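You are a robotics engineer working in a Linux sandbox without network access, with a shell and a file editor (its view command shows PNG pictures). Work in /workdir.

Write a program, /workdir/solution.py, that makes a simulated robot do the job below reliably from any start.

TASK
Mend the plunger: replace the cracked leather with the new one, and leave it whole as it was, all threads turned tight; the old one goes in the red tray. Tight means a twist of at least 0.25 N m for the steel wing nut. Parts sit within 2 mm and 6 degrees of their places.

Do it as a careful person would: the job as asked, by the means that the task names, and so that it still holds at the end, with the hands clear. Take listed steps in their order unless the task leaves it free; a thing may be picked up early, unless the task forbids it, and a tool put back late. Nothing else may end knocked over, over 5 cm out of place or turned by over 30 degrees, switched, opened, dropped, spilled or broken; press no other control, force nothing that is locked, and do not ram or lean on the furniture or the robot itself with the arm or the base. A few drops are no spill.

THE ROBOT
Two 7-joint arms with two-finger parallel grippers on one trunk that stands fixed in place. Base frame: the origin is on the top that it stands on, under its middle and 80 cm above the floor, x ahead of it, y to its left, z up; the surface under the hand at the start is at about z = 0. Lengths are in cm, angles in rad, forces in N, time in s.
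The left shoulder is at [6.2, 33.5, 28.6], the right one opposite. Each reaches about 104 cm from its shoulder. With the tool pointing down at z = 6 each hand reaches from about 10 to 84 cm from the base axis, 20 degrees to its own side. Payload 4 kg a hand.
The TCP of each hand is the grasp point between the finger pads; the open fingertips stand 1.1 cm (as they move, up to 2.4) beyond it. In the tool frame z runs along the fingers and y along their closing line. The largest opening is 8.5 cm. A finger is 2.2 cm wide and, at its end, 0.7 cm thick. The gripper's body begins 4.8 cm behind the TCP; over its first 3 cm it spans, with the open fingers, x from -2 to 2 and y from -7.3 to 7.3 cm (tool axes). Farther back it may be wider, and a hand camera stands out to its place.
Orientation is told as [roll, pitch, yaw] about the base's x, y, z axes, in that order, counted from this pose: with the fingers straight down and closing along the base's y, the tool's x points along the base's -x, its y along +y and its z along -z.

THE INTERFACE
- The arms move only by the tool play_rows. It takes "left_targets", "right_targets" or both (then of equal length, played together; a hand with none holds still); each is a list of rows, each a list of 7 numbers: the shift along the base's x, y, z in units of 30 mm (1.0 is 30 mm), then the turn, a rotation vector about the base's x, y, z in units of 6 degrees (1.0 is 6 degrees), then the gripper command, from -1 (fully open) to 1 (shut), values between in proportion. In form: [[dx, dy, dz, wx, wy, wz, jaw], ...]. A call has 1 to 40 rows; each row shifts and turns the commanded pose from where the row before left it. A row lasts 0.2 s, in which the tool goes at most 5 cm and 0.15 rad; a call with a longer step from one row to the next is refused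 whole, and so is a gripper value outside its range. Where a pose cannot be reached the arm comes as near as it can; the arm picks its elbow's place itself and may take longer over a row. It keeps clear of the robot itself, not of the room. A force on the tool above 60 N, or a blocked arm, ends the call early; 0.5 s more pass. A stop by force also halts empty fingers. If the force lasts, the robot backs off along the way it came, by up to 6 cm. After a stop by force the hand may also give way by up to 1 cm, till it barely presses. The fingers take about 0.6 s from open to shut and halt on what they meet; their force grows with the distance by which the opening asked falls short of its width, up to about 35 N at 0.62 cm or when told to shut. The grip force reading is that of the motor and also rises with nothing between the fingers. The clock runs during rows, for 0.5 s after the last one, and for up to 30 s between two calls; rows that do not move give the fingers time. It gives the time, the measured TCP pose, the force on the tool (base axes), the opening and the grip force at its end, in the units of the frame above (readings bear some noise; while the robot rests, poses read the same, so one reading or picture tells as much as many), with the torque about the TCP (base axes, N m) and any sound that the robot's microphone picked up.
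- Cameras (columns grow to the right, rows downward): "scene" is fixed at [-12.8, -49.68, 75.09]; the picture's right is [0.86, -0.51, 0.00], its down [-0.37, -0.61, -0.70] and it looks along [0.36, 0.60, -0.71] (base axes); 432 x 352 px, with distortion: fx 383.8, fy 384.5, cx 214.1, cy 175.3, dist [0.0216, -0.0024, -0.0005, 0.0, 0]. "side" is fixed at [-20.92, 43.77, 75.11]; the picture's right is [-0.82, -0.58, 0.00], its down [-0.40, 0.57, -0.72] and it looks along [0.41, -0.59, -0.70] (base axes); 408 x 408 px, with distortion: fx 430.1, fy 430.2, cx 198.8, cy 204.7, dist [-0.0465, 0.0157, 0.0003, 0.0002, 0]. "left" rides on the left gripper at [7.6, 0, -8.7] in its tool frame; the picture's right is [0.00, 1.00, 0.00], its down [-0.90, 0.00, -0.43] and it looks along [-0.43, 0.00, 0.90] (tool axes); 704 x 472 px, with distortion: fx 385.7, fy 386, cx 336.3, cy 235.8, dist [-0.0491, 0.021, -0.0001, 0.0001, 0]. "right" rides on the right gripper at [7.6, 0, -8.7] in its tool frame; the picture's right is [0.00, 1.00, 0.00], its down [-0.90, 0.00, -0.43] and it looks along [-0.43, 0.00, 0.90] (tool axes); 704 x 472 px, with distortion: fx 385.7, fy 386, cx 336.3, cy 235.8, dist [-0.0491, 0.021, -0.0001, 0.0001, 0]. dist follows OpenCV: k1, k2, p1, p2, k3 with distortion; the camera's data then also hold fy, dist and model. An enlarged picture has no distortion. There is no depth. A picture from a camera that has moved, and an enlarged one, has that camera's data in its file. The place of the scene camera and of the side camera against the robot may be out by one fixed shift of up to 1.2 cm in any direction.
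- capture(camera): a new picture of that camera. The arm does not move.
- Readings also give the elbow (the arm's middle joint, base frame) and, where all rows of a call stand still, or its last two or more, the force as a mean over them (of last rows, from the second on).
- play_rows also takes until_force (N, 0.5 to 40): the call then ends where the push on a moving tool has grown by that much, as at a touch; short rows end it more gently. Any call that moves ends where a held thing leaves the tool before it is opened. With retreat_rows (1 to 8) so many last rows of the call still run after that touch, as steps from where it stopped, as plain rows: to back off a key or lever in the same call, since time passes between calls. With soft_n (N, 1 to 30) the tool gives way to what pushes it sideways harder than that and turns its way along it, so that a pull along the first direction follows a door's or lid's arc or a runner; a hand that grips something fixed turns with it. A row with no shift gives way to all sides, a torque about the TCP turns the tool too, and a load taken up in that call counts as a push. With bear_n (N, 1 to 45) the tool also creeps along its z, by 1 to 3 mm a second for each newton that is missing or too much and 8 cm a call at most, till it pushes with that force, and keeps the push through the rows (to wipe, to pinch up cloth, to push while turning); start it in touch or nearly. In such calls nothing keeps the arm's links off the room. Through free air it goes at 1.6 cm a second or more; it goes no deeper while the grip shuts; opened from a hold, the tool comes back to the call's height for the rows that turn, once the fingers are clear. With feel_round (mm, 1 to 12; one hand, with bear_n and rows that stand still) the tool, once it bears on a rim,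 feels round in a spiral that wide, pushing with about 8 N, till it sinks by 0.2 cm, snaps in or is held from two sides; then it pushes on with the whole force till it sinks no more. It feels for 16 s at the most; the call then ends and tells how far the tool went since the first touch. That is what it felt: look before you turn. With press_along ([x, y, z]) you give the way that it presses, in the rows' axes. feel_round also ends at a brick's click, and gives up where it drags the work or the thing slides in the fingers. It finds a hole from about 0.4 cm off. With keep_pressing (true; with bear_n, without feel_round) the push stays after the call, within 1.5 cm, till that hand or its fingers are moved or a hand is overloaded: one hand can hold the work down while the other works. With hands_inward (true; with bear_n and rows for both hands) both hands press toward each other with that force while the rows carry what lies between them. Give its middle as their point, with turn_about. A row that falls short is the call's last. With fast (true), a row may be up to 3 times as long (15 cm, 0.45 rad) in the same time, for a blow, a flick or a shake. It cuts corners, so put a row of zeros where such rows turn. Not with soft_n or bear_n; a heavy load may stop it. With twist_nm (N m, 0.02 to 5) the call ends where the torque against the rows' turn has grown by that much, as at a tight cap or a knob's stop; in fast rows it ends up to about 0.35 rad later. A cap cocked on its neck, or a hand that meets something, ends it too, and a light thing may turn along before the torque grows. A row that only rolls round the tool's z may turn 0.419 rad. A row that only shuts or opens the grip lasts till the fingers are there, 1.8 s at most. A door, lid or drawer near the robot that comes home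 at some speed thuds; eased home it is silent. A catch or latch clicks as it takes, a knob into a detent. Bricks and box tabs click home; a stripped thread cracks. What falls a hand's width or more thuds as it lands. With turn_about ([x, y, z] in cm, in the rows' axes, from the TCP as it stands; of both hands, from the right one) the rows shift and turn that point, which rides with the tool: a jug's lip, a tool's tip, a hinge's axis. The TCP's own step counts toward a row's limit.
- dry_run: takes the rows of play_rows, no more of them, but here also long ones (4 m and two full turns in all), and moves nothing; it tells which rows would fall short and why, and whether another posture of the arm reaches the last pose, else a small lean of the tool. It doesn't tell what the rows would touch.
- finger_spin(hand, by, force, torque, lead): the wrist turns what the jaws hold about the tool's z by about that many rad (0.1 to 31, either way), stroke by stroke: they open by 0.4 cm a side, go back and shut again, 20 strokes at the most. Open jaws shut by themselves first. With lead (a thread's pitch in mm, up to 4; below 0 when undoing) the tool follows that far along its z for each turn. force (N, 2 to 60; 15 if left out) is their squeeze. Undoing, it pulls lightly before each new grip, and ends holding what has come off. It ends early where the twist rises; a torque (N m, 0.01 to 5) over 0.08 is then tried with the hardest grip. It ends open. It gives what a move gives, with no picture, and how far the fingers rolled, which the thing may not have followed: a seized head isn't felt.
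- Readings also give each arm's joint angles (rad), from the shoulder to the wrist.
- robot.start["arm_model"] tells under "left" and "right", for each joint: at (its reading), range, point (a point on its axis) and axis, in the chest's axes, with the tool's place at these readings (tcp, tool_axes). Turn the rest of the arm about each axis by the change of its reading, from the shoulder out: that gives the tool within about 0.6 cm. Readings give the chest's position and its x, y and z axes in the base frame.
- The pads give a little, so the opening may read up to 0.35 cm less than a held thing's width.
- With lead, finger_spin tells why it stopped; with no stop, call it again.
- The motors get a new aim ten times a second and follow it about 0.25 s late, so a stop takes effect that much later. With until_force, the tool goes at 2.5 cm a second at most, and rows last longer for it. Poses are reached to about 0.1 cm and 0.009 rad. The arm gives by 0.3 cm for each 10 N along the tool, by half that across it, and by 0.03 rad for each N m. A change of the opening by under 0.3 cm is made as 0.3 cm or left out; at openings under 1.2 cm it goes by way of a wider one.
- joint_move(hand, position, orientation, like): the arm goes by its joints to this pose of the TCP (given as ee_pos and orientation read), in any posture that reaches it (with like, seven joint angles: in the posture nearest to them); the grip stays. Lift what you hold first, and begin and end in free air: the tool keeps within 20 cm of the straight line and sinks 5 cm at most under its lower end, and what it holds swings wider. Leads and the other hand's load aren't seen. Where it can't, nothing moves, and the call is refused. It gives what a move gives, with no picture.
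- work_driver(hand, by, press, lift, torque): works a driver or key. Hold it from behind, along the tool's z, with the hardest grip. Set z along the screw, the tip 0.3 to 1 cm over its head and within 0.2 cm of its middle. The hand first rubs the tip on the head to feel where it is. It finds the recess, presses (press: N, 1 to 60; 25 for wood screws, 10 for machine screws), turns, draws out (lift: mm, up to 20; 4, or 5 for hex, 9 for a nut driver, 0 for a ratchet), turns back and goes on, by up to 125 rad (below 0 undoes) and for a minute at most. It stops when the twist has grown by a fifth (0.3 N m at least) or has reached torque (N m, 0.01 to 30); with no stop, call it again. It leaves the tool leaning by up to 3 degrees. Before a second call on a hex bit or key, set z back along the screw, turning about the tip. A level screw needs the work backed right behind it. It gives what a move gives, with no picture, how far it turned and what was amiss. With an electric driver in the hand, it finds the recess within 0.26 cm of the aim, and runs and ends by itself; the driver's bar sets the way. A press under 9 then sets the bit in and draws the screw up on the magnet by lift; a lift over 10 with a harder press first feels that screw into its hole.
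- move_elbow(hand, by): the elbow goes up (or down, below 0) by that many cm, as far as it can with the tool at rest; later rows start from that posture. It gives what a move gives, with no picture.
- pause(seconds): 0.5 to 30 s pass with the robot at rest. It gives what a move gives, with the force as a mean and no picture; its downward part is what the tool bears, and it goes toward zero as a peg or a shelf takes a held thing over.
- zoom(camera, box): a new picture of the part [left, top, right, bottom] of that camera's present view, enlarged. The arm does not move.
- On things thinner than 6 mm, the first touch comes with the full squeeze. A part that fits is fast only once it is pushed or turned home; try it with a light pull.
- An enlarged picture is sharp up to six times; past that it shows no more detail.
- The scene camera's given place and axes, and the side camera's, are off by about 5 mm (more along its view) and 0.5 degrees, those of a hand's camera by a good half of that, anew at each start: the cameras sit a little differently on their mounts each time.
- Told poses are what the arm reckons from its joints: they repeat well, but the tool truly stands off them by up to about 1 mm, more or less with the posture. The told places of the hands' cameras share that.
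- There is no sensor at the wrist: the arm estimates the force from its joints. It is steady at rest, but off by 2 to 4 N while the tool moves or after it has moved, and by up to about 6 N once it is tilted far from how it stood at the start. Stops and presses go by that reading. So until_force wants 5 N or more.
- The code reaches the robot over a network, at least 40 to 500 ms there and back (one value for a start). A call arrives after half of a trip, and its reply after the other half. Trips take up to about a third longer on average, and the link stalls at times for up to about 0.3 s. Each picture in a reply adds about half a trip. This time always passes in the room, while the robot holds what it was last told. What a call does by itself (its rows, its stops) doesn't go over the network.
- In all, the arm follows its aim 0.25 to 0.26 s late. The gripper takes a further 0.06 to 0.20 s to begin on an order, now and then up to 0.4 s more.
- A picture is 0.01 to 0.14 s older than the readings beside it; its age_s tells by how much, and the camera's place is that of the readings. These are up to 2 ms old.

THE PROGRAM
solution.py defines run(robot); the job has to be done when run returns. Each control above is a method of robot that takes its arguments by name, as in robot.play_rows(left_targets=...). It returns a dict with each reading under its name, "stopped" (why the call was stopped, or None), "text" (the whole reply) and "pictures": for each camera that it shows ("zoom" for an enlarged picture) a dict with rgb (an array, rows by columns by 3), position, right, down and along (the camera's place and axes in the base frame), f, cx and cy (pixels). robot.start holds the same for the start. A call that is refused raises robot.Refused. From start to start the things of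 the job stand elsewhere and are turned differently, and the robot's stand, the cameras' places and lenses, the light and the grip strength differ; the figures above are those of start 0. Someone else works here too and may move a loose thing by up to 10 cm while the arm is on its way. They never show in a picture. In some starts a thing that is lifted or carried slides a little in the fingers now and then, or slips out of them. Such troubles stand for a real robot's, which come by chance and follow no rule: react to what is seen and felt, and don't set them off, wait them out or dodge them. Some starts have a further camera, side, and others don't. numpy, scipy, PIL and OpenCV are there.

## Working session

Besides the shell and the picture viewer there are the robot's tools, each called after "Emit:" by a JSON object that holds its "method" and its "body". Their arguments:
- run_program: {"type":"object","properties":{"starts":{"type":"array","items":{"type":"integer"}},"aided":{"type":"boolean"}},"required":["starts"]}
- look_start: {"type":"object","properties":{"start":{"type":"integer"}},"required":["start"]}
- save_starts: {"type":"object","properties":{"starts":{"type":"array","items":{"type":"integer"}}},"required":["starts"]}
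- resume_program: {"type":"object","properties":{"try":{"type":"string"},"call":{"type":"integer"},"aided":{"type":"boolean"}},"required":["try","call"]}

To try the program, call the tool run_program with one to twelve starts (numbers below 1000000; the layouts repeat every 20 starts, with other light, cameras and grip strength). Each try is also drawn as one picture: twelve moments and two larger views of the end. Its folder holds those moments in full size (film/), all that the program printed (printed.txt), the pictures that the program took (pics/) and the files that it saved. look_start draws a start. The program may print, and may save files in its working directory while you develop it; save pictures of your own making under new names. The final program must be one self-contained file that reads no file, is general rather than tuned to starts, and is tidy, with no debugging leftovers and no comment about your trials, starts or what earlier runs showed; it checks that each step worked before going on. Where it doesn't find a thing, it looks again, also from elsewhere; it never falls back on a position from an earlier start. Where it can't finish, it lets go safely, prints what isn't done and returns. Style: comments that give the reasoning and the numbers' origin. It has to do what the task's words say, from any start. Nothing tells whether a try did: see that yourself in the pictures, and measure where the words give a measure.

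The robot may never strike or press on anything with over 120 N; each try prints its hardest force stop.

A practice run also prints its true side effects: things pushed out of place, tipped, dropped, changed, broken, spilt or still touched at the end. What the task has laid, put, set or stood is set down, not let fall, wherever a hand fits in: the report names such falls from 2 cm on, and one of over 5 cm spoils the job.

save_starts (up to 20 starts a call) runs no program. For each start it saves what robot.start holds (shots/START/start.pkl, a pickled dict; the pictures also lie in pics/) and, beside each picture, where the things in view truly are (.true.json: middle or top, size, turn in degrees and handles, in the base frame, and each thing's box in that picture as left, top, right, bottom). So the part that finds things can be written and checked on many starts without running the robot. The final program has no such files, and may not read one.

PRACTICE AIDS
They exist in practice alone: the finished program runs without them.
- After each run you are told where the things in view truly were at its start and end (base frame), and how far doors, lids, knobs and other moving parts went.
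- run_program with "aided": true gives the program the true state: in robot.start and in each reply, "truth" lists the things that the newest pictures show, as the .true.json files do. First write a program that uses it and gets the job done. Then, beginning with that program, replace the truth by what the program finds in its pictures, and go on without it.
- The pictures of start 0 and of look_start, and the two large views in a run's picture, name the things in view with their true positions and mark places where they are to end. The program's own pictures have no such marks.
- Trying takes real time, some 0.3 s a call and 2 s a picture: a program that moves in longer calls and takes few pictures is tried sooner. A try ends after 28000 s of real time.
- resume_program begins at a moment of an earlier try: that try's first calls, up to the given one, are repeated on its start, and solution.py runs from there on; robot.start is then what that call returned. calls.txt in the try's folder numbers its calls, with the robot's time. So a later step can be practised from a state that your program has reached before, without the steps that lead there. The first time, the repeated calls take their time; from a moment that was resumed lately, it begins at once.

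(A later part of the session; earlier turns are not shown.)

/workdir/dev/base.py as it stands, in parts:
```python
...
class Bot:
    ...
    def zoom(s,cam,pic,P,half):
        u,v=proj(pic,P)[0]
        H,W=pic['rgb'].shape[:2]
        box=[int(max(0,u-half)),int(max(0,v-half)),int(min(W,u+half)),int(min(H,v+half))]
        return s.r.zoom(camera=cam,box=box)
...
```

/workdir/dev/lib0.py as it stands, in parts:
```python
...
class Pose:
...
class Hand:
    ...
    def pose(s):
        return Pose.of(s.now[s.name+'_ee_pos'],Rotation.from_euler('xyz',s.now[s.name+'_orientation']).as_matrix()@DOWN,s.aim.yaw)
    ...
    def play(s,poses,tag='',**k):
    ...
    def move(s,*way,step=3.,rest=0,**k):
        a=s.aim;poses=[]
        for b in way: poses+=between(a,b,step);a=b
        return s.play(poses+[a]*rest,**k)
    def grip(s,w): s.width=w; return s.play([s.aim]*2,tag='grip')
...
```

```bash
cd /workdir && cat dev/aided.py
```

```text
import numpy as np, cv2, pickle
from scipy.spatial.transform import Rotation
UP=np.array([0,0,1.]); DOWN=np.diag([-1.,1.,-1.])
SHOULDER=np.array([6.,-33.3,28.6])
def turn(v): return Rotation.from_rotvec(v).as_matrix()
def swing(a,b):
    n=np.cross(a,b); s=np.linalg.norm(n)
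    return n*(np.arctan2(s,a@b)/s) if s>1e-9 else np.zeros(3)
def wrap(a,period=360): return (a+period/2)%period-period/2
def tip(w): return np.sqrt(5.715**2-(w/2-.56)**2)-3.28
class Pose:
    def __init__(s,p,yaw,lean=(0,0,0)):
        s.p=np.array(p,float); s.yaw=float(yaw); s.lean=np.array(lean,float)
        s.R=turn(s.lean)@turn(UP*np.radians(yaw))@DOWN
    @staticmethod
    def of(p,R,near):
        lean=swing(-UP,R[:,2]); Y=turn(-lean)@R@DOWN
        return Pose(p,near+wrap(np.degrees(np.arctan2(Y[1,0],Y[0,0]))-near),lean)
    def at(s,p): return Pose(p,s.yaw,s.lean)
    def up(s,dz): return s.at(s.p+UP*dz)
    def z(s,z): return s.up(z-s.p[2])
    def mix(s,o,t): return Pose(s.p+(o.p-s.p)*t,s.yaw+(o.yaw-s.yaw)*t,s.lean+(o.lean-s.lean)*t)
def pitched(p,yaw,tilt): return Pose(p,yaw,turn(UP*np.radians(yaw))@[0,np.radians(tilt),0])
def between(a,b,step):
    ang=np.radians(abs(b.yaw-a.yaw)); le=np.linalg.norm(b.lean-a.lean); d=np.linalg.norm(b.p-a.p)
    roll=d<.2 and le<1e-4 and np.linalg.norm(a.lean)<1e-4
    n=int(max(1,np.ceil(d/step-1e-6),np.ceil(ang/.4 if roll else (ang+le)/.14)))
    return [a.mix(b,(i+1)/n) for i in range(n)]
def balls(w):
    t=tip(w);B=[]
    for s in (-1,1):
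        B+=[(x,s*(w/2+.35),t-.5,.55) for x in (-.6,.6)]
        B+=[(0,s*(w/2+.6),t-2.3,1.2),(0,s*(w/2+.9),t-4.6,1.5),(0,s*(w/4+3.1),-5.8,2.1),(5.5,s*2.3,-14,2.5)]
    B+=[(0,0,-8.5,4.0),(-4.5,0,-7,3),(7.8,0,-9.8,2.8)]+[(0,0,z,4.7) for z in (-13,-18,-23,-27,-31)]
    return np.array(B)
def clearance(pose,w,obs):
    B=balls(w); W=B[:,:3]@pose.R.T+pose.p; O=np.array(obs,float)
    d=np.hypot(W[:,None,0]-O[:,0],W[:,None,1]-O[:,1])-O[:,2]; h=W[:,None,2]-O[:,3]
    return (np.where((d>0)&(h>0),np.hypot(d,h),np.maximum(d,h))-B[:,3:]).min()
def comfy(pose):
    W=pose.p-31*pose.R[:,2]-SHOULDER
    return np.linalg.norm(W)>26 and abs(pose.yaw-(np.degrees(np.arctan2(W[1],W[0]))-155))<=146
class Hand:
    def __init__(s,robot,name):
        s.robot=robot;s.name=name;s.now=robot.start;s.width=8.5
        s.aim=Pose([0,0,0],0); s.aim=s.pose()
    def pose(s):
        return Pose.of(s.now[s.name+'_ee_pos'],Rotation.from_euler('xyz',s.now[s.name+'_orientation']).as_matrix()@DOWN,s.aim.yaw)
    def rows(s,poses):
        a=s.aim;out=[]
        for b in poses:
            out.append([*map(float,(b.p-a.p)/3),*map(float,np.degrees(Rotation.from_matrix(b.R@a.R.T).as_rotvec())/6),float(np.clip(1-2*s.width/8.5,-1,1))]);a=b
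        return out
    def show(s,tag=''):
        r=s.now;h=s.name;p=s.pose()
        print(f"{tag} t{r['t']} p{r[h+'_ee_pos']} err{(p.p-s.aim.p).round(2)} yaw{p.yaw:.1f}/{s.aim.yaw:.1f} F{r[h+'_force']} Tz{r[h+'_wrist_torque'][2]} o{r[h+'_opening']} g{r[h+'_gripper_force']} q{np.round(r[h+'_joint angles'],1).tolist()}",r['stopped'] or '',[l for l in r['text'].split('\n') if not l.startswith(('left','right','chest','t:','stopped'))] or '')
    def play(s,poses,tag='',**k):
        for i in range(0,len(poses),40):
            part=poses[i:i+40]; a=s.aim
            s.now=s.robot.play_rows(**{s.name+'_targets':s.rows(part)},**k); s.aim=part[-1]
            if s.now['stopped']:
                m=s.pose()
                if 'line' in s.now['stopped'] and np.linalg.norm(part[-1].p-a.p)>.3:
                    d=part[-1].p-a.p; s.aim=a.mix(part[-1],(m.p-a.p)@d/(d@d))
                elif 'line' in s.now['stopped']:
                    s.aim=a.mix(part[-1],(m.yaw-a.yaw)/(part[-1].yaw-a.yaw))
                else: s.aim=m
                break
        s.show(tag); return s.now['stopped']
    def move(s,*way,step=3.,rest=0,**k):
        a=s.aim;poses=[]
        for b in way: poses+=between(a,b,step);a=b
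        return s.play(poses+[a]*rest,**k)
    def grip(s,w): s.width=w; return s.play([s.aim]*2,tag='grip')
    def reach(s,*way):
        return 'every row' in s.robot.dry_run(**{s.name+'_targets':s.rows(way)})['text']
def proj(p,P):
    d=np.atleast_2d(P)-np.array(p['position'])
    x=d@np.array(p['right']);y=d@np.array(p['down']);z=d@np.array(p['along'])
    return np.c_[p['cx']+p['f']*x/z,p['cy']+p.get('fy',p['f'])*y/z]
class Lost(Exception): pass
def run(robot):
    L=Hand(robot,'left'); h=Hand(robot,'right'); log=[]
    def look(tag,at=None,rad=3.5):
        if at is None: r=robot.zoom(camera='right',box=[0,0,704,472])
        else:
            m=h.pose(); c=m.p+m.R@[7.6,0,-8.7]
            cam=dict(position=c,right=m.R[:,1],down=m.R@[-.903,0,-.43],along=m.R@[-.43,0,.903],f=386,cx=336,cy=236)
            u,v=proj(cam,at)[0]; hh=np.clip(386*rad/((at-c)@cam['along']),40,230); hw=hh*704/472
            u=np.clip(u,hw,704-hw);v=np.clip(v,hh,472-hh)
            r=robot.zoom(camera='right',box=[int(u-hw),int(v-hh),int(u+hw),int(v+hh)])
        T={t['name']:t for t in r['truth']}
        log.append(dict(tag=tag,pic=r['pictures']['zoom'],truth=r['truth'],p=h.now['right_ee_pos'],o=h.now['right_orientation'],w=h.now['right_opening']))
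        print('  look',tag,[(n.split()[-1] if 'leather' not in n else n.split()[0],t['centre'],t['yaw'],t['tilt']) for n,t in T.items() if n in('new leather','cracked leather','brass spreader','steel wing nut','red tray')])
        return T
    def main():
        L.move(L.aim.z(42),Pose([36,42,42],45))
        h.move(h.aim.z(42),Pose([24,-10,42],-120),Pose([22,-5,32],-180))
        T=look('survey')
        P=np.array(T['steel wing nut']['centre'])*[1,1,0]; NL=np.array(T['new leather']['centre'])*[1,1,0]; TR=P+[-1.5,15,0]
        fixed=[(0,0,1.7,200),(0,0,5,9),(6,-33,4.8,36),(6,33,4.8,36),(*P[:2],2.9,12),(*P[:2],6,1.2),(*TR[:2],7,1.8),(*(P+[14,-16,0])[:2],3.7,4),(*(P+[14,-27,0])[:2],4.4,4)]+[(*(P+d)[:2],2.2,1.4) for d in ([13,-1.5,0],[11.5,11.5,0],[17.5,6.5,0],[15,18,0])]
        loose={'new leather':(*NL[:2],2.85,1.7)}
        def obs(skip=None): return fixed+[v for k,v in loose.items() if k!=skip]
        h.width=6
        for yaw,d in ((-180,[6,5,23]),(-180,[6,-6,20]),(-210,[0,0,15.5]),(-150,[0,0,15.5]),(-90,[0,0,15.5]),(-35,[0,0,15.5])):
            h.move(Pose(P+d,yaw)); look('calib',P+UP*9,4)
        h.move(Pose(P+UP*15.5,-180),Pose(P+UP*12.2,-180),step=1.5)
        z=12.2
        for k in range(20):
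            h.grip(0); z+=.075*(-30-h.aim.yaw)/180
            h.move(Pose(P+UP*z,-30),Pose(P+UP*(z+.4),-30),step=.2,rest=2,tag=f'stroke{k}')
            if h.pose().p[2]-z>.28: break
            h.move(Pose(P+UP*z,-30)); h.grip(6); h.move(Pose(P+UP*z,-210))
            if k%4==0: look('strokes',P+UP*10.5)
        def spot():
            best=None
            for x in np.arange(2,27):
                for y in np.arange(-20,25):
                    q=np.array([x,y,0.])
                    if np.linalg.norm(q[:2]-SHOULDER[:2])<27: continue
                    c=min(np.hypot(x-o[0],y-o[1])-o[2] for o in obs())
                    for yaw in (-180,-150,-120,-90):
                        if c<3: break
                        cc=clearance(Pose(q+UP*2.6,yaw),6,obs())
                        sc=min(c,5)+2*min(cc,1.5)-.1*np.linalg.norm(q-P)
                        if best is None or sc>best[0]: best=(sc,q,yaw)
            print('spot',best); return best[1:]
        def carry(*way,**k):
            if h.move(*way,**k): raise Lost
        def inhand(name,tag):
            m=h.pose(); T=look(tag,m.p+m.R[:,2]*1.8)
            if name not in T: raise Lost
            o=m.R.T@(np.array(T[name]['centre'])-m.p); print('  INHAND',name,o.round(2),'tilt',T[name]['tilt']); return o
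        carry(h.aim.z(15),step=1); inhand('steel wing nut','held nut')
        A,ya=spot(); carry(Pose(A+UP*15,ya),Pose(A+UP*4,ya)); inhand('steel wing nut','held nut')
        h.move(h.aim.z(1.5),step=.2,until_force=6); h.grip(6); loose['steel wing nut']=(*A[:2],2.3,2.4)
        h.width=4.5; h.width=6; h.move(h.aim.z(16)); look('parked nut',A+UP)
        h.width=4.5; h.move(Pose(P+UP*16,-180)); look('rod spreader',P+UP*9,4); h.move(h.aim.z(10.5),step=1.5); h.grip(0)
        carry(h.aim.z(16),step=1); inhand('brass spreader','held spreader')
        B,yb=spot(); carry(Pose(B+UP*16,yb),Pose(B+UP*5,yb)); inhand('brass spreader','held spreader')
        h.move(h.aim.z(3),step=.2,until_force=6); h.grip(4.5); loose['brass spreader']=(*B[:2],2.4,3)
        h.move(h.aim.z(16)); look('parked spreader',B+UP*1.5)
        h.width=7.3; h.move(Pose(P+UP*16,-180)); look('rod old',P+UP*9,4); h.move(h.aim.z(8.45),step=1.5); h.grip(4.9)
        carry(h.aim.z(14.5),step=1); inhand('cracked leather','held old')
        carry(Pose(TR+UP*14.5,-150)); T=look('tray'); 
        if 'red tray' in T: TR=np.array(T['red tray']['centre'])*[1,1,0]
        carry(Pose(TR+UP*4,-150)); inhand('cracked leather','held old')
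        h.move(h.aim.z(1.5),step=.2,until_force=5); h.grip(6.7); h.move(h.aim.z(16)); look('old in tray',TR+UP,6)
        h.width=7.3; h.move(Pose(P+UP*16,-180)); look('rod bare',P+UP*9,4)
        h.move(Pose([22,-5,32],-180)); T=look('survey'); 
        def fetch(name,c,zg,depth,w,wo,yaws):
            for tries in range(3):
                C=[]
                for yaw in yaws:
                    for t in ((0,) if name!='new leather' else range(-36,37,4)):
                        g=pitched(c,yaw,t); g=g.at(c+UP*zg-g.R[:,2]*(tip(w)-depth))
                        if not comfy(g): continue
                        cc=clearance(g,wo,obs(name))
                        if cc>.2: C.append((abs(t)/10-min(cc,2)+abs(yaw+120)/200,g,t,cc))
                C.sort(key=lambda x:x[0])
                for _,g,t,cc in C[:12]:
                    hi=max(h.aim.p[2],24 if t else 16); way=[h.aim.z(hi),g.z(hi),g.up(8)]
                    if h.reach(*way,g): break
                    print('unreachable',g.yaw,t)
                else: raise Lost
                print('plan',g.yaw,t,cc); h.width=wo; h.move(*way); T=look('above '+name,c+UP,4.5)
                c2=np.array(T[name]['centre'])*[1,1,0] if name in T else None
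                if c2 is None:
                    h.move(h.aim.z(26),Pose([22,-5,32],-180)); c2=np.array(look('survey')[name]['centre'])*[1,1,0]
                if np.linalg.norm(c2-c)<.15: break
                print('MOVED',name,c,c2); c=c2
            h.move(g,step=1.5); T=look('around '+name,c+UP,4); h.grip(w-.8 if 'leather' in name else 0); del loose[name]; return t
        def put(name,half,yaw,t):
            m=h.aim; base=m.p[2]
            carry(m.up(13),step=2); o=inhand(name,'held '+name)
            g=pitched(P,yaw,t); g=g.at(P+UP*(12.2+half)-g.R@o); carry(g); o=inhand(name,'held '+name)
            g=g.at(P+UP*(11.8+half)-g.R@o); carry(g)
            h.move(g.up(-6),step=.25,until_force=6,tag='insert'); look('inserted '+name,P+UP*9,4)
        t=fetch('new leather',np.array(T['new leather']['centre'])*[1,1,0],1.25,.65,5.7,7.3,range(-250,110,15))
        put('new leather',.85,-180 if t<=0 else -90,t)
        h.grip(7); h.move(h.aim.up(8)); h.move(Pose(P+UP*16,-180)); look('rod new',P+UP*9,4)
        fetch('brass spreader',B,2.3,.9,2.6,4.5,[yb]); put('brass spreader',1.5,-180,0)
        h.grip(4.5); h.move(h.aim.up(6)); look('rod new spreader',P+UP*9,4)
        fetch('steel wing nut',A,1.7,1.3,4.6,6,[ya]); put('steel wing nut',1.2,-30,0)
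        z=h.aim.p[2]
        for k in range(20):
            z-=.075
            if h.move(Pose(P+UP*z,-210),twist_nm=.3,rest=2,tag=f'tighten{k}'): break
            h.grip(6); h.move(Pose(P+UP*z,-30)); h.grip(0)
        look('tight',P+UP*10.5); h.play([h.aim]*3)
        h.grip(6); h.move(h.aim.z(16)); look('done',P+UP*9,4); h.move(h.aim.z(26))
    try: main()
    except Lost:
        print('LOST'); look('lost'); 
        h.move(h.aim.z(20)); look('lost'); h.move(Pose([22,-5,32],-180)); look('survey')
    finally:
        pickle.dump(log,open('log.pkl','wb'))
```

Emit:
{"method": "resume_program", "body": {"try": "009_start1", "call": 209, "aided": true}}

```text
start 1: the program ran to its end; ended at 448 s after 28 calls; force stops 0; side effects: none; picture: runs/010_start1/film.png
truly, at the start (base frame, cm): new leather middle [2.5, -20.1, 0.9], turned 116.0 degrees; brass spreader middle [14.0, -2.0, 8.1], turned -90.0 degrees; steel wing nut middle [14.0, -2.0, 10.8], turned -90.0 degrees; cracked leather middle [14.0, -2.0, 7.1], turned -90.0 degrees; scrap tray top [12.5, 13.0, 0.4], turned -90.0 degrees; flower press crank middle [43.0, 6.0, 28.4], turned to 0.0 degrees (shut 0.0, open 1800.0); flower press platen middle [49.0, 6.0, 11.5], slid to 0.0 (shut 0.0, open 8.6); olive soap cake middle [28.0, -29.0, 2.0], turned -98.0 degrees; 50 gram weight middle [41.0, -34.0, 1.4], turned -90.0 degrees; daisy head middle [31.5, 4.5, 0.7], turned -10.0 degrees; 20 gram weight middle [41.0, -28.5, 1.0], turned -90.0 degrees; 100 gram weight middle [41.0, -39.5, 1.8], turned -90.0 degrees; 20 gram weight middle [41.0, -23.0, 1.0], turned -90.0 degrees; daisy head middle [29.0, 16.0, 0.7], turned -90.0 degrees; beeswax block middle [28.0, -18.0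, 1.9], turned -80.0 degrees; daisy head middle [25.5, 9.5, 0.7], turned -50.0 degrees
truly, at the end (base frame, cm): new leather middle [14.0, -2.0, 7.0], turned 35.0 degrees; brass spreader middle [14.0, -1.9, 8.1], turned -90.0 degrees; steel wing nut middle [14.0, -2.0, 10.8], turned 56.0 degrees; cracked leather middle [12.6, 13.0, 1.3], turned -60.0 degrees; scrap tray top [12.5, 13.0, 0.4], turned -90.0 degrees; daisy head middle [27.0, -3.5, 0.7], turned 30.0 degrees; red tray middle [12.5, 13.0, 0.9], turned -90.0 degrees; daisy head middle [25.5, 9.5, 0.7], turned -50.0 degrees; daisy head middle [31.5, 4.5, 0.7], turned -10.0 degrees; beeswax block middle [28.0, -18.0, 1.9], turned -80.0 degrees; daisy head middle [29.0, 16.0, 0.7], turned -90.0 degrees; nutcracker lever middle [53.8, 54.0, 20.8], turned to 0.0 degrees (shut 0.0, open 93.0); olive soap cake middle [28.0, -29.0, 2.0], turned -98.0 degrees; flower press crank middle [43.0, 6.0, 28.4], turned to 0.0 degrees (shut 0.0, open 1800.0); flower press platen middle [49.0, 6.0, 11.5], slid to 0.0 (shut 0.0, open 8.6); 20 gram weight middle [41.0, -23.0, 1.0], turned -90.0 degrees
truly, parts that move: flower press crank turns from 0 (shut) to 1800 (open) degrees: 0 at the start, 0 to 0 on the way, 0 at the end; flower press platen slides from 0 (shut) to 86 (open) mm: 0 at the start, 0 to 0 on the way, 0 at the end; nutcracker lever turns from 0 (shut) to 93 (open) degrees: 0 at the start, 0 to 0 on the way, 0 at the end
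-0.2 o4.6 g32.5 q[2.1, 0.5, 1.0, 2.2, -0.6, 0.8, -0.5]  
    nut [14.0, -2.0, 10.8] 96.0 [9.6, 12.0]
2 t424.7 p[14.0, -1.99, 12.14] err[ 0.    0.01 -0.02] yaw-174.9/-175.0 F[1.1, -1.0, -0.6] Tz-0.17 o4.6 g32.6 q[2.1, 0.5, 1.0, 2.2, -0.6, 0.8, -0.6]  
3 t426.3 p[14.0, -1.99, 12.13] err[ 0.    0.01 -0.03] yaw-180.0/-180.0 F[0.0, -0.1, -0.5] Tz-0.09 o4.6 g32.1 q[2.1, 0.5, 1.0, 2.2, -0.6, 0.8, -0.6]  
    nut [14.0, -2.0, 10.8] 86.0 [9.6, 12.0]
4 t428.3 p[14.0, -1.99, 12.13] err[ 0.    0.01 -0.03] yaw-185.1/-185.0 F[-0.5, -0.6, -0.6] Tz-0.12 o4.6 g32.7 q[2.1, 0.5, 1.1, 2.2, -0.6, 0.8, -0.7]  
5 t430.0 p[14.0, -1.99, 12.13] err[ 0.    0.01 -0.03] yaw-189.9/-190.0 F[-1.2, -1.1, 0.1] Tz-0.14 o4.6 g32.1 q[2.1, 0.5, 1.1, 2.2, -0.6, 0.8, -0.8]  
    nut [14.0, -2.0, 10.8] 77.0 [9.6, 12.0]
6 t432.0 p[14.0, -1.99, 12.13] err[ 0.    0.01 -0.03] yaw-195.0/-195.0 F[-1.2, -0.6, 1.5] Tz-0.22 o4.6 g33.1 q[2.1, 0.5, 1.1, 2.2, -0.7, 0.8, -0.8]  
7 t433.6 p[14.0, -1.99, 12.12] err[ 0.    0.01 -0.04] yaw-199.9/-200.0 F[-1.4, -1.0, 0.6] Tz-0.02 o4.6 g32.4 q[2.2, 0.5, 1.2, 2.2, -0.7, 0.8, -0.9]  
    nut [14.0, -2.0, 10.8] 67.0 [9.6, 12.0]
8 t435.7 p[13.99, -1.98, 12.12] err[-0.01  0.02 -0.04] yaw-205.0/-205.0 F[-0.6, 1.7, 0.6] Tz-0.03 o4.6 g32.5 q[2.2, 0.5, 1.2, 2.2, -0.7, 0.8, -1.0]  
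    nut [14.0, -2.0, 10.8] 62.0 [9.6, 12.0]
9 t437.8 p[14.02, -2.0, 12.1] err[ 0.02  0.   -0.06] yaw-209.7/-210.0 F[-2.8, -2.2, -0.3] Tz-0.07 o4.56 g33.1 q[2.2, 0.5, 1.2, 2.2, -0.7, 0.8, -1.0]  
    nut [14.0, -2.0, 10.8] 58.0 [9.6, 12.0]
10 t439.8 p[13.97, -1.95, 12.1] err[-0.03  0.05 -0.06] yaw-214.4/-215.0 F[-4.3, -4.2, -0.3] Tz0.21 o4.56 g33.0 q[2.2, 0.6, 1.2, 2.2, -0.7, 0.9, -1.1]  
    nut [14.0, -2.0, 10.8] 57.0 [9.6, 12.0]
11 t441.9 p[14.01, -1.99, 12.1] err[ 0.01  0.01 -0.06] yaw-219.6/-220.0 F[-1.1, -3.4, -1.2] Tz0.06 o4.6 g32.1 q[2.2, 0.6, 1.2, 2.2, -0.7, 0.9, -1.2]  
    nut [14.0, -2.0, 10.8] 56.0 [9.6, 12.0]
12 t444.0 p[13.98, -1.95, 12.1] err[-0.02  0.05 -0.06] yaw-224.7/-225.0 F[-1.4, 0.7, 1.4] Tz0.02 o4.56 g30.7 q[2.2, 0.6, 1.3, 2.2, -0.8, 0.9, -1.2]  
    nut [14.0, -2.0, 10.8] 56.0 [9.6, 12.0]
13 t446.1 p[14.01, -1.99, 12.11] err[ 0.01  0.01 -0.05] yaw-229.8/-230.0 F[-0.4, -1.0, 0.2] Tz-0.06 o4.49 g29.6 q[2.2, 0.6, 1.3, 2.2, -0.8, 0.9, -1.3]  
    nut [14.0, -2.0, 10.8] 56.0 [9.6, 12.0]
grip t447.9 p[14.01, -1.99, 12.1] err[ 0.01  0.01 -0.06] yaw-230.0/-230.0 F[0.0, -1.1, 0.1] Tz-0.05 o6.0 g0.0 q[2.2, 0.6, 1.3, 2.2, -0.8, 0.9, -1.3]  
    nut [14.0, -2.0, 10.8] 56.0 [9.6, 12.0]
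```

```bash
cd /workdir && ls runs/010_start1 runs/010_start1/pics | head -50 && head -8 runs/010_start1/printed.txt && grep -n "tighten" runs/009_start1/printed.txt | cut -c1-330
```

```text
runs/010_start1:
calls.txt
film
film.png
pics
printed.txt
solution.py

runs/010_start1/pics:
253_right.json
253_right.png
256_right.json
256_right.png
259_right.json
259_right.png
262_right.json
262_right.png
266_right.json
266_right.png
268_right.json
268_right.png
270_right.json
270_right.png
272_right.json
272_right.png
274_right.json
274_right.png
276_right.json
276_right.png
278_right.json
278_right.png
280_right.json
280_right.png
 t419.0 p[14.01, -1.99, 12.14] err[ 0.01  0.01 -0.02] yaw-160.0/-160.0 F[-0.2, -1.3, -0.8] Tz-0.13 o4.6 g32.6 q[2.0, 0.4, 1.0, 2.2, -0.5, 0.7, -0.4]  
    nut [14.0, -2.0, 10.8] 106.0 [9.6, 12.0]
0 t421.1 p[14.0, -1.99, 12.14] err[ 0.    0.01 -0.02] yaw-164.8/-165.0 F[0.5, -0.5, 0.3] Tz-0.18 o4.6 g33.1 q[2.0, 0.4, 1.0, 2.2, -0.6, 0.7, -0.4]  
1 t422.7 p[14.01, -1.99, 12.14] err[ 0.01  0.01 -0.02] yaw-170.1/-170.0 F[0.1, -1.3, 0.5] Tz-0.2 o4.6 g32.5 q[2.1, 0.5, 1.0, 2.2, -0.6, 0.8, -0.5]  
    nut [14.0, -2.0, 10.8] 96.0 [9.6, 12.0]
2 t424.7 p[14.0, -1.99, 12.14] err[ 0.    0.01 -0.02] yaw-174.9/-175.0 F[1.1, -1.0, -0.6] Tz-0.17 o4.6 g32.6 q[2.1, 0.5, 1.0, 2.2, -0.6, 0.8, -0.6]  
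3 t426.3 p[14.0, -1.99, 12.13] err[ 0.    0.01 -0.03] yaw-180.0/-180.0 F[0.0, -0.1, -0.5] Tz-0.09 o4.6 g32.1 q[2.1, 0.5, 1.0, 2.2, -0.6, 0.8, -0.6]  
    nut [14.0, -2.0, 10.8] 86.0 [9.6, 12.0]
180:tighten0 t301.0 p[13.98, -1.95, 12.98] err[-0.02  0.05  0.  ] yaw-210.4/-210.0 F[0.5, -4.9, -0.9] Tz-0.16 o4.56 g32.7 q[2.3, 0.8, 1.5, 2.2, -0.9, 1.1, -0.8]  
184:tighten1 t311.2 p[14.01, -1.98, 12.89] err[ 0.01  0.02 -0.01] yaw-210.3/-210.0 F[3.2, -5.9, -0.1] Tz-0.04 o4.56 g32.4 q[2.3, 0.8, 1.5, 2.2, -0.9, 1.1, -0.8]  
188:tighten2 t324.1 p[14.04, -1.98, 12.83] err[0.04 0.02 0.  ] yaw-210.2/-210.0 F[4.9, -5.3, -0.6] Tz-0.01 o4.56 g32.6 q[2.3, 0.8, 1.5, 2.2, -0.9, 1.1, -0.8]  
192:tighten3 t334.7 p[14.02, -1.99, 12.78] err[0.02 0.01 0.03] yaw-210.3/-210.0 F[2.4, -5.8, 0.2] Tz-0.07 o4.56 g32.7 q[2.3, 0.8, 1.6, 2.2, -0.9, 1.1, -0.8]  
196:tighten4 t344.9 p[13.97, -1.98, 12.65] err[-0.03  0.02 -0.03] yaw-210.1/-210.0 F[3.1, -4.0, -1.6] Tz-0.04 o4.56 g32.7 q[2.3, 0.8, 1.5, 2.2, -0.9, 1.1, -0.8]  
200:tighten5 t356.1 p[13.97, -1.99, 12.57] err[-0.03  0.01 -0.03] yaw-210.3/-210.0 F[1.7, -4.0, 0.7] Tz-0.12 o4.56 g33.2 q[2.3, 0.8, 1.5, 2.2, -0.9, 1.1, -0.8]  
204:tighten6 t365.7 p[13.99, -1.98, 12.58] err[-0.01  0.02  0.05] yaw-210.3/-210.0 F[0.5, -4.2, 1.1] Tz-0.12 o4.56 g32.5 q[2.3, 0.8, 1.5, 2.2, -0.9, 1.1, -0.8]  
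208:tighten7 t375.7 p[13.99, -1.97, 12.44] err[-0.01  0.03 -0.01] yaw-210.1/-210.0 F[0.5, -5.3, 2.7] Tz-0.13 o4.6 g32.5 q[2.3, 0.8, 1.5, 2.2, -0.9, 1.1, -0.8]  
212:tighten8 t385.9 p[13.99, -1.99, 12.3] err[-0.01  0.01 -0.08] yaw-210.2/-210.0 F[0.7, -4.8, -0.2] Tz-0.22 o4.56 g32.7 q[2.3, 0.8, 1.5, 2.2, -0.9, 1.1, -0.8]  
216:tighten9 t397.6 p[13.99, -1.97, 12.27] err[-0.01  0.03 -0.03] yaw-210.4/-210.0 F[0.3, -4.8, -1.1] Tz-0.09 o4.6 g32.7 q[2.3, 0.8, 1.5, 2.2, -0.9, 1.1, -0.8]  
220:tighten10 t409.4 p[13.97, -1.98, 12.25] err[-0.03  0.02  0.02] yaw-210.1/-210.0 F[-1.9, -4.6, 1.7] Tz-0.09 o4.6 g32.8 q[2.3, 0.8, 1.5, 2.2, -0.9, 1.1, -0.8]  
224:tighten11 t419.4 p[13.93, -1.95, 12.17] err[0. 0. 0.] yaw-203.5/-203.5 F[-0.2, -3.3, 1.0] Tz-0.11 o4.6 g32.5 q[2.3, 0.7, 1.4, 2.2, -0.9, 1.0, -0.7] stopped in row 10 (right hand): the torque grew by the amount asked; the commanded pose is now the measured one 
```

```bash
cd /workdir && python - <<'E'
s=open('dev/lib0.py').read()
s+='''
def run(robot):
    h=Hand(robot,'right'); h.aim=Pose([14,-2,12.225],-30); h.width=0
    def nut():
        r=robot.zoom(camera='right',box=[236,215,436,349])
        for t in r['truth']:
            if 'wing' in t['name']: print('    nut',t['centre'],t['yaw'])
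    def show(tag=''):
        r=h.now; print(tag,'yaw %.1f/%.1f'%(h.pose().yaw,h.aim.yaw),r['right_force'],r['right_wrist_torque'],r['right_opening'],r['right_gripper_force'],r['stopped'] or '',[l for l in r['text'].split('\\n') if not l.startswith(('left','right','chest','t:','stopped'))] or '')
    h.show=show
    h.move(Pose([14,-2,12.2],-120)); h.grip(6); h.move(Pose([14,-2,12.3],-30)); h.grip(0); nut()
    h.move(Pose([14,-2,12.3],-85),rest=2); nut()
    for i in range(26):
        h.play([Pose([14,-2,12.3],h.aim.yaw-5)]*2,tag=f'{i}')
        if i%2: nut()
        if abs(h.now['right_wrist_torque'][2])>1.5: break
    h.grip(6); nut()
'''
open('solution.py','w').write(s)
E
```

```text
(no output)
```

Emit:
{"method": "resume_program", "body": {"try": "009_start1", "call": 209, "aided": true}}

```text
start 1: the program ran to its end; ended at 459 s after 42 calls; force stops 0; side effects: none; picture: runs/011_start1/film.png
truly, at the start (base frame, cm): new leather middle [2.5, -20.1, 0.9], turned 116.0 degrees; brass spreader middle [14.0, -2.0, 8.1], turned -90.0 degrees; steel wing nut middle [14.0, -2.0, 10.8], turned -90.0 degrees; cracked leather middle [14.0, -2.0, 7.1], turned -90.0 degrees; scrap tray top [12.5, 13.0, 0.4], turned -90.0 degrees; flower press crank middle [43.0, 6.0, 28.4], turned to 0.0 degrees (shut 0.0, open 1800.0); flower press platen middle [49.0, 6.0, 11.5], slid to 0.0 (shut 0.0, open 8.6); olive soap cake middle [28.0, -29.0, 2.0], turned -98.0 degrees; 50 gram weight middle [41.0, -34.0, 1.4], turned -90.0 degrees; daisy head middle [31.5, 4.5, 0.7], turned -10.0 degrees; 20 gram weight middle [41.0, -28.5, 1.0], turned -90.0 degrees; 100 gram weight middle [41.0, -39.5, 1.8], turned -90.0 degrees; 20 gram weight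 middle [41.0, -23.0, 1.0], turned -90.0 degrees; daisy head middle [29.0, 16.0, 0.7], turned -90.0 degrees; beeswax block middle [28.0, -18.0, 1.9], turned -80.0 degrees; daisy head middle [25.5, 9.5, 0.7], turned -50.0 degrees
truly, at the end (base frame, cm): new leather middle [14.0, -2.0, 7.0], turned 35.0 degrees; brass spreader middle [14.0, -1.9, 8.1], turned -90.0 degrees; steel wing nut middle [14.0, -2.0, 10.8], turned 30.0 degrees; cracked leather middle [12.6, 13.0, 1.3], turned -60.0 degrees; scrap tray top [12.5, 13.0, 0.4], turned -90.0 degrees; daisy head middle [27.0, -3.5, 0.7], turned 30.0 degrees; red tray middle [12.5, 13.0, 0.9], turned -90.0 degrees; daisy head middle [25.5, 9.5, 0.7], turned -50.0 degrees; daisy head middle [31.5, 4.5, 0.7], turned -10.0 degrees; beeswax block middle [28.0, -18.0, 1.9], turned -80.0 degrees; daisy head middle [29.0, 16.0, 0.7], turned -90.0 degrees; nutcracker lever middle [53.8, 54.0, 20.8], turned to 0.0 degrees (shut 0.0, open 93.0); olive soap cake middle [28.0, -29.0, 2.0], turned -98.0 degrees; flower press crank middle [43.0, 6.0, 28.4], turned to 0.0 degrees (shut 0.0, open 1800.0); flower press platen middle [49.0, 6.0, 11.5], slid to 0.0 (shut 0.0, open 8.6); kernel dish middle [31.0, 35.0, 2.1], turned -90.0 degrees
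truly, parts that move: flower press crank turns from 0 (shut) to 1800 (open) degrees: 0 at the start, 0 to 0 on the way, 0 at the end; flower press platen slides from 0 (shut) to 86 (open) mm: 0 at the start, 0 to 0 on the way, 0 at the end; nutcracker lever turns from 0 (shut) to 93 (open) degrees: 0 at the start, 0 to 0 on the way, 0 at the end
 yaw -120.0/-120.0 [0.7, -2.4, 0.6] [0.26, 0.31, -0.11] 4.6 33.1  
grip yaw -119.9/-120.0 [1.8, -1.0, 1.2] [0.05, 0.24, -0.11] 6.0 0.1  
 yaw -30.0/-30.0 [-0.9, -0.6, -1.0] [0.15, -0.05, -0.2] 6.0 0.1  
grip yaw -30.2/-30.0 [-2.5, -2.2, -0.5] [-0.15, -0.16, -0.24] 1.99 32.5  
    nut [14.0, -2.0, 10.8] 147.0
 yaw -85.1/-85.0 [2.1, -1.2, 0.4] [-0.03, 0.27, -0.13] 1.99 32.5  
    nut [14.0, -2.0, 10.8] 92.0
0 yaw -89.8/-90.0 [0.2, -1.3, 2.2] [0.12, -0.02, -0.03] 1.99 33.5  
1 yaw -95.0/-95.0 [-0.3, -0.9, 2.2] [0.06, 0.09, 0.02] 1.99 33.0  
    nut [14.0, -2.0, 10.8] 82.0
2 yaw -99.8/-100.0 [0.5, 0.8, 2.3] [-0.29, 0.06, 0.02] 1.99 32.7  
3 yaw -104.9/-105.0 [-0.8, 0.2, 1.1] [-0.24, -0.01, 0.02] 1.99 33.2  
    nut [14.0, -2.0, 10.8] 72.0
4 yaw -109.7/-110.0 [0.0, 0.7, 0.4] [-0.33, -0.11, -0.03] 1.99 33.0  
5 yaw -115.0/-115.0 [-0.3, 0.3, 0.0] [-0.14, 0.09, -0.18] 1.99 32.4  
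    nut [14.0, -2.0, 10.8] 67.0
6 yaw -119.8/-120.0 [0.2, -0.9, 0.5] [0.07, -0.09, 0.0] 1.96 32.6  
7 yaw -125.2/-125.0 [-0.2, -0.1, 0.1] [-0.16, -0.01, -0.19] 1.96 32.7  
    nut [14.0, -2.0, 10.8] 67.0
8 yaw -130.0/-130.0 [0.4, 0.2, 0.3] [-0.06, 0.22, -0.06] 1.92 32.7  
9 yaw -134.9/-135.0 [0.6, -0.6, 0.6] [0.01, 0.11, -0.07] 1.84 33.1  
    nut [14.0, -2.0, 10.8] 67.0
10 yaw -139.4/-140.0 [2.0, -0.3, 0.0] [-0.08, 0.2, 0.2] 1.88 32.5  
11 yaw -144.3/-145.0 [0.4, 1.4, 0.5] [-0.08, -0.04, 0.22] 1.88 32.9  
    nut [14.0, -2.0, 10.8] 63.0
12 yaw -149.5/-150.0 [1.7, -0.3, 2.4] [-0.01, 0.21, 0.27] 1.96 32.6  
13 yaw -154.2/-155.0 [0.6, 1.6, 1.6] [-0.2, 0.05, 0.33] 1.96 32.4  
    nut [14.0, -2.0, 10.8] 60.0
14 yaw -159.2/-160.0 [1.1, 0.3, 1.8] [0.18, 0.1, 0.2] 1.96 32.6  
15 yaw -163.9/-165.0 [0.5, -1.1, 1.2] [0.01, -0.04, 0.31] 1.96 32.8  
    nut [14.0, -2.0, 10.8] 51.0
16 yaw -168.2/-170.0 [0.6, -2.0, 2.1] [0.07, 0.07, 0.61] 1.99 33.3  
17 yaw -173.4/-175.0 [1.3, 0.2, -0.2] [-0.28, 0.22, 0.89] 2.04 33.2  
    nut [14.0, -2.0, 10.8] 42.0
18 yaw -178.0/-180.0 [1.0, -0.8, 0.2] [-0.1, 0.06, 1.12] 2.04 33.2  
19 yaw -182.4/-185.0 [1.2, -1.2, 2.8] [-0.1, 0.16, 1.38] 2.08 32.7  
    nut [14.0, -2.0, 10.8] 35.0
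20 yaw -187.5/-190.0 [0.6, 0.1, 1.1] [-0.1, -0.21, 1.35] 2.16 32.7  
21 yaw -191.7/-195.0 [-3.1, -2.7, 0.2] [0.18, -0.33, 1.78] 2.35 32.7  
    nut [14.0, -2.0, 10.8] 30.0
grip yaw -195.1/-195.0 [-0.3, -0.7, -1.7] [0.08, 0.01, 0.03] 6.04 0.1  
    nut [14.0, -2.0, 10.8] 30.0
```

```bash
cd /workdir && python - <<'E'
import pickle,cv2,numpy as np
L=pickle.load(open('runs/009_start1/log.pkl','rb'))
for i,e in enumerate(L): print(i,e['tag'],e['pic']['rgb'].shape,round(e['pic']['f']),e['p'],np.degrees(e['o']).round(0),e['w'])
print(L[0]['pic'].keys()); print(L[1]['truth'][0])
def mont(idx,out,cols=4,w=480):
    ims=[]
    for i in idx:
        im=cv2.resize(L[i]['pic']['rgb'][...,::-1],(w,int(w*472/704)),interpolation=cv2.INTER_AREA).copy()
        cv2.putText(im,f"{i} {L[i]['tag']}",(4,16),0,.55,(0,255,255),2); ims.append(im)
    while len(ims)%cols: ims.append(ims[0]*0)
    cv2.imwrite(out,np.vstack([np.hstack(ims[i:i+cols]) for i in range(0,len(ims),cols)]))
mont(range(0,20),'pics/m1.png'); mont(range(20,len(L)),'pics/m2.png')
E
```

```text
0 survey (474, 704, 3) 375 [21.91, -5.0, 31.99] [  0.   0. 180.] 8.52
1 calib (474, 704, 3) 1536 [19.96, 3.02, 22.95] [   0.    0. -180.] 6.04
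2 calib (474, 704, 3) 1370 [19.99, -8.06, 20.02] [ -0.   0. 180.] 6.04
3 calib (474, 704, 3) 989 [13.95, -1.99, 15.48] [  0.   0. 150.] 6.04
4 calib (474, 704, 3) 993 [14.03, -2.06, 15.51] [  -0.    0. -150.] 6.04
5 calib (474, 704, 3) 997 [14.02, -1.92, 15.51] [  0.   0. -90.] 6.04
6 calib (474, 704, 3) 990 [14.02, -2.04, 15.51] [  0.   0. -35.] 6.04
7 strokes (474, 704, 3) 843 [13.87, -1.98, 12.33] [ -0.  -0. 149.] 6.04
8 strokes (474, 704, 3) 863 [13.91, -2.02, 12.62] [ -0.  -0. 150.] 6.04
9 strokes (474, 704, 3) 886 [13.98, -1.92, 12.99] [ -0.  -0. 150.] 6.04
10 held nut (474, 704, 3) 843 [13.97, -2.08, 15.13] [  0.   0. -30.] 4.56
11 held nut (474, 704, 3) 843 [21.95, -9.99, 4.03] [  -0.   -0. -180.] 4.56
12 parked nut (474, 704, 3) 1652 [21.94, -10.05, 16.01] [  -0.    0. -180.] 6.04
13 rod spreader (474, 704, 3) 1019 [13.95, -2.02, 15.98] [   0.    0. -180.] 4.51
14 held spreader (474, 704, 3) 843 [14.0, -2.02, 16.01] [  -0.   -0. -180.] 2.59
15 held spreader (474, 704, 3) 843 [23.96, 3.0, 4.93] [   0.    0. -120.] 2.59
16 parked spreader (474, 704, 3) 1626 [23.96, 2.96, 16.03] [   0.    0. -120.] 4.56
17 rod old (474, 704, 3) 1020 [13.94, -2.06, 16.0] [ -0.   0. 180.] 7.36
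18 held old (474, 704, 3) 843 [13.98, -2.02, 14.47] [   0.   -0. -180.] 5.33
19 tray (474, 704, 3) 375 [12.39, 13.01, 14.45] [  -0.    0. -150.] 5.33
20 held old (474, 704, 3) 843 [12.48, 12.99, 3.98] [  -0.    0. -150.] 5.33
21 old in tray (474, 704, 3) 958 [12.5, 12.95, 16.01] [  -0.    0. -150.] 6.72
22 rod bare (474, 704, 3) 1020 [13.98, -2.0, 15.98] [ -0.   0. 180.] 7.32
23 survey (474, 704, 3) 375 [21.95, -5.01, 32.09] [  -0.   -0. -180.] 7.32
24 above new leather (474, 704, 3) 912 [2.57, -19.59, 10.54] [   0.  -24. -100.] 7.32
25 around new leather (474, 704, 3) 723 [2.58, -19.57, 2.49] [  -0.  -24. -100.] 7.32
26 held new leather (474, 704, 3) 843 [2.6, -19.58, 15.54] [   0.  -24. -100.] 5.24
27 held new leather (474, 704, 3) 843 [14.59, -1.93, 14.84] [  -0.  -24. -180.] 5.24
28 inserted new leather (474, 704, 3) 658 [14.57, -2.0, 8.77] [  -0.  -24. -180.] 5.24
29 rod new (474, 704, 3) 1017 [13.95, -1.94, 16.0] [ -0.  -0. 180.] 7.0
30 above brass spreader (474, 704, 3) 1080 [23.96, 3.03, 11.7] [   0.   -0. -120.] 4.49
31 around brass spreader (474, 704, 3) 790 [23.95, 3.03, 3.8] [   0.   -0. -120.] 4.49
32 held brass spreader (474, 704, 3) 843 [23.96, 3.03, 16.9] [   0.   -0. -120.] 2.59
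33 held brass spreader (474, 704, 3) 843 [13.99, -2.01, 16.15] [  -0.   -0. -180.] 2.59
34 inserted brass spreader (474, 704, 3) 715 [13.91, -1.93, 10.44] [  -0.    0. -180.] 2.59
35 rod new spreader (474, 704, 3) 1040 [13.83, -1.95, 16.45] [  -0.    0. -180.] 4.56
36 above steel wing nut (474, 704, 3) 1024 [22.04, -10.03, 10.53] [  -0.   -0. -180.] 6.04
37 around steel wing nut (474, 704, 3) 723 [22.02, -9.99, 2.55] [  -0.    0. -180.] 6.04
38 held steel wing nut (474, 704, 3) 843 [21.97, -10.05, 15.61] [  -0.    0. -180.] 4.56
39 held steel wing nut (474, 704, 3) 843 [13.99, -1.97, 14.81] [  0.  -0. -30.] 4.56
40 inserted steel wing nut (474, 704, 3) 859 [14.04, -2.01, 13.05] [ -0.  -0. -30.] 4.56
41 tight (474, 704, 3) 835 [13.93, -1.95, 12.17] [ -1.  -0. 156.] 4.6
42 done (474, 704, 3) 1017 [13.97, -1.97, 15.99] [ -1.  -0. 157.] 6.0
dict_keys(['position', 'right', 'down', 'along', 'f', 'cx', 'cy', 'age_s', 'rgb'])
{'name': 'new leather', 'centre': [2.5, -20.1, 0.9], 'size': [5.7, 5.7, 1.7], 'yaw': 116.0, 'tilt': 0, 'foot_top_z': [0.0, 1.7]}
```

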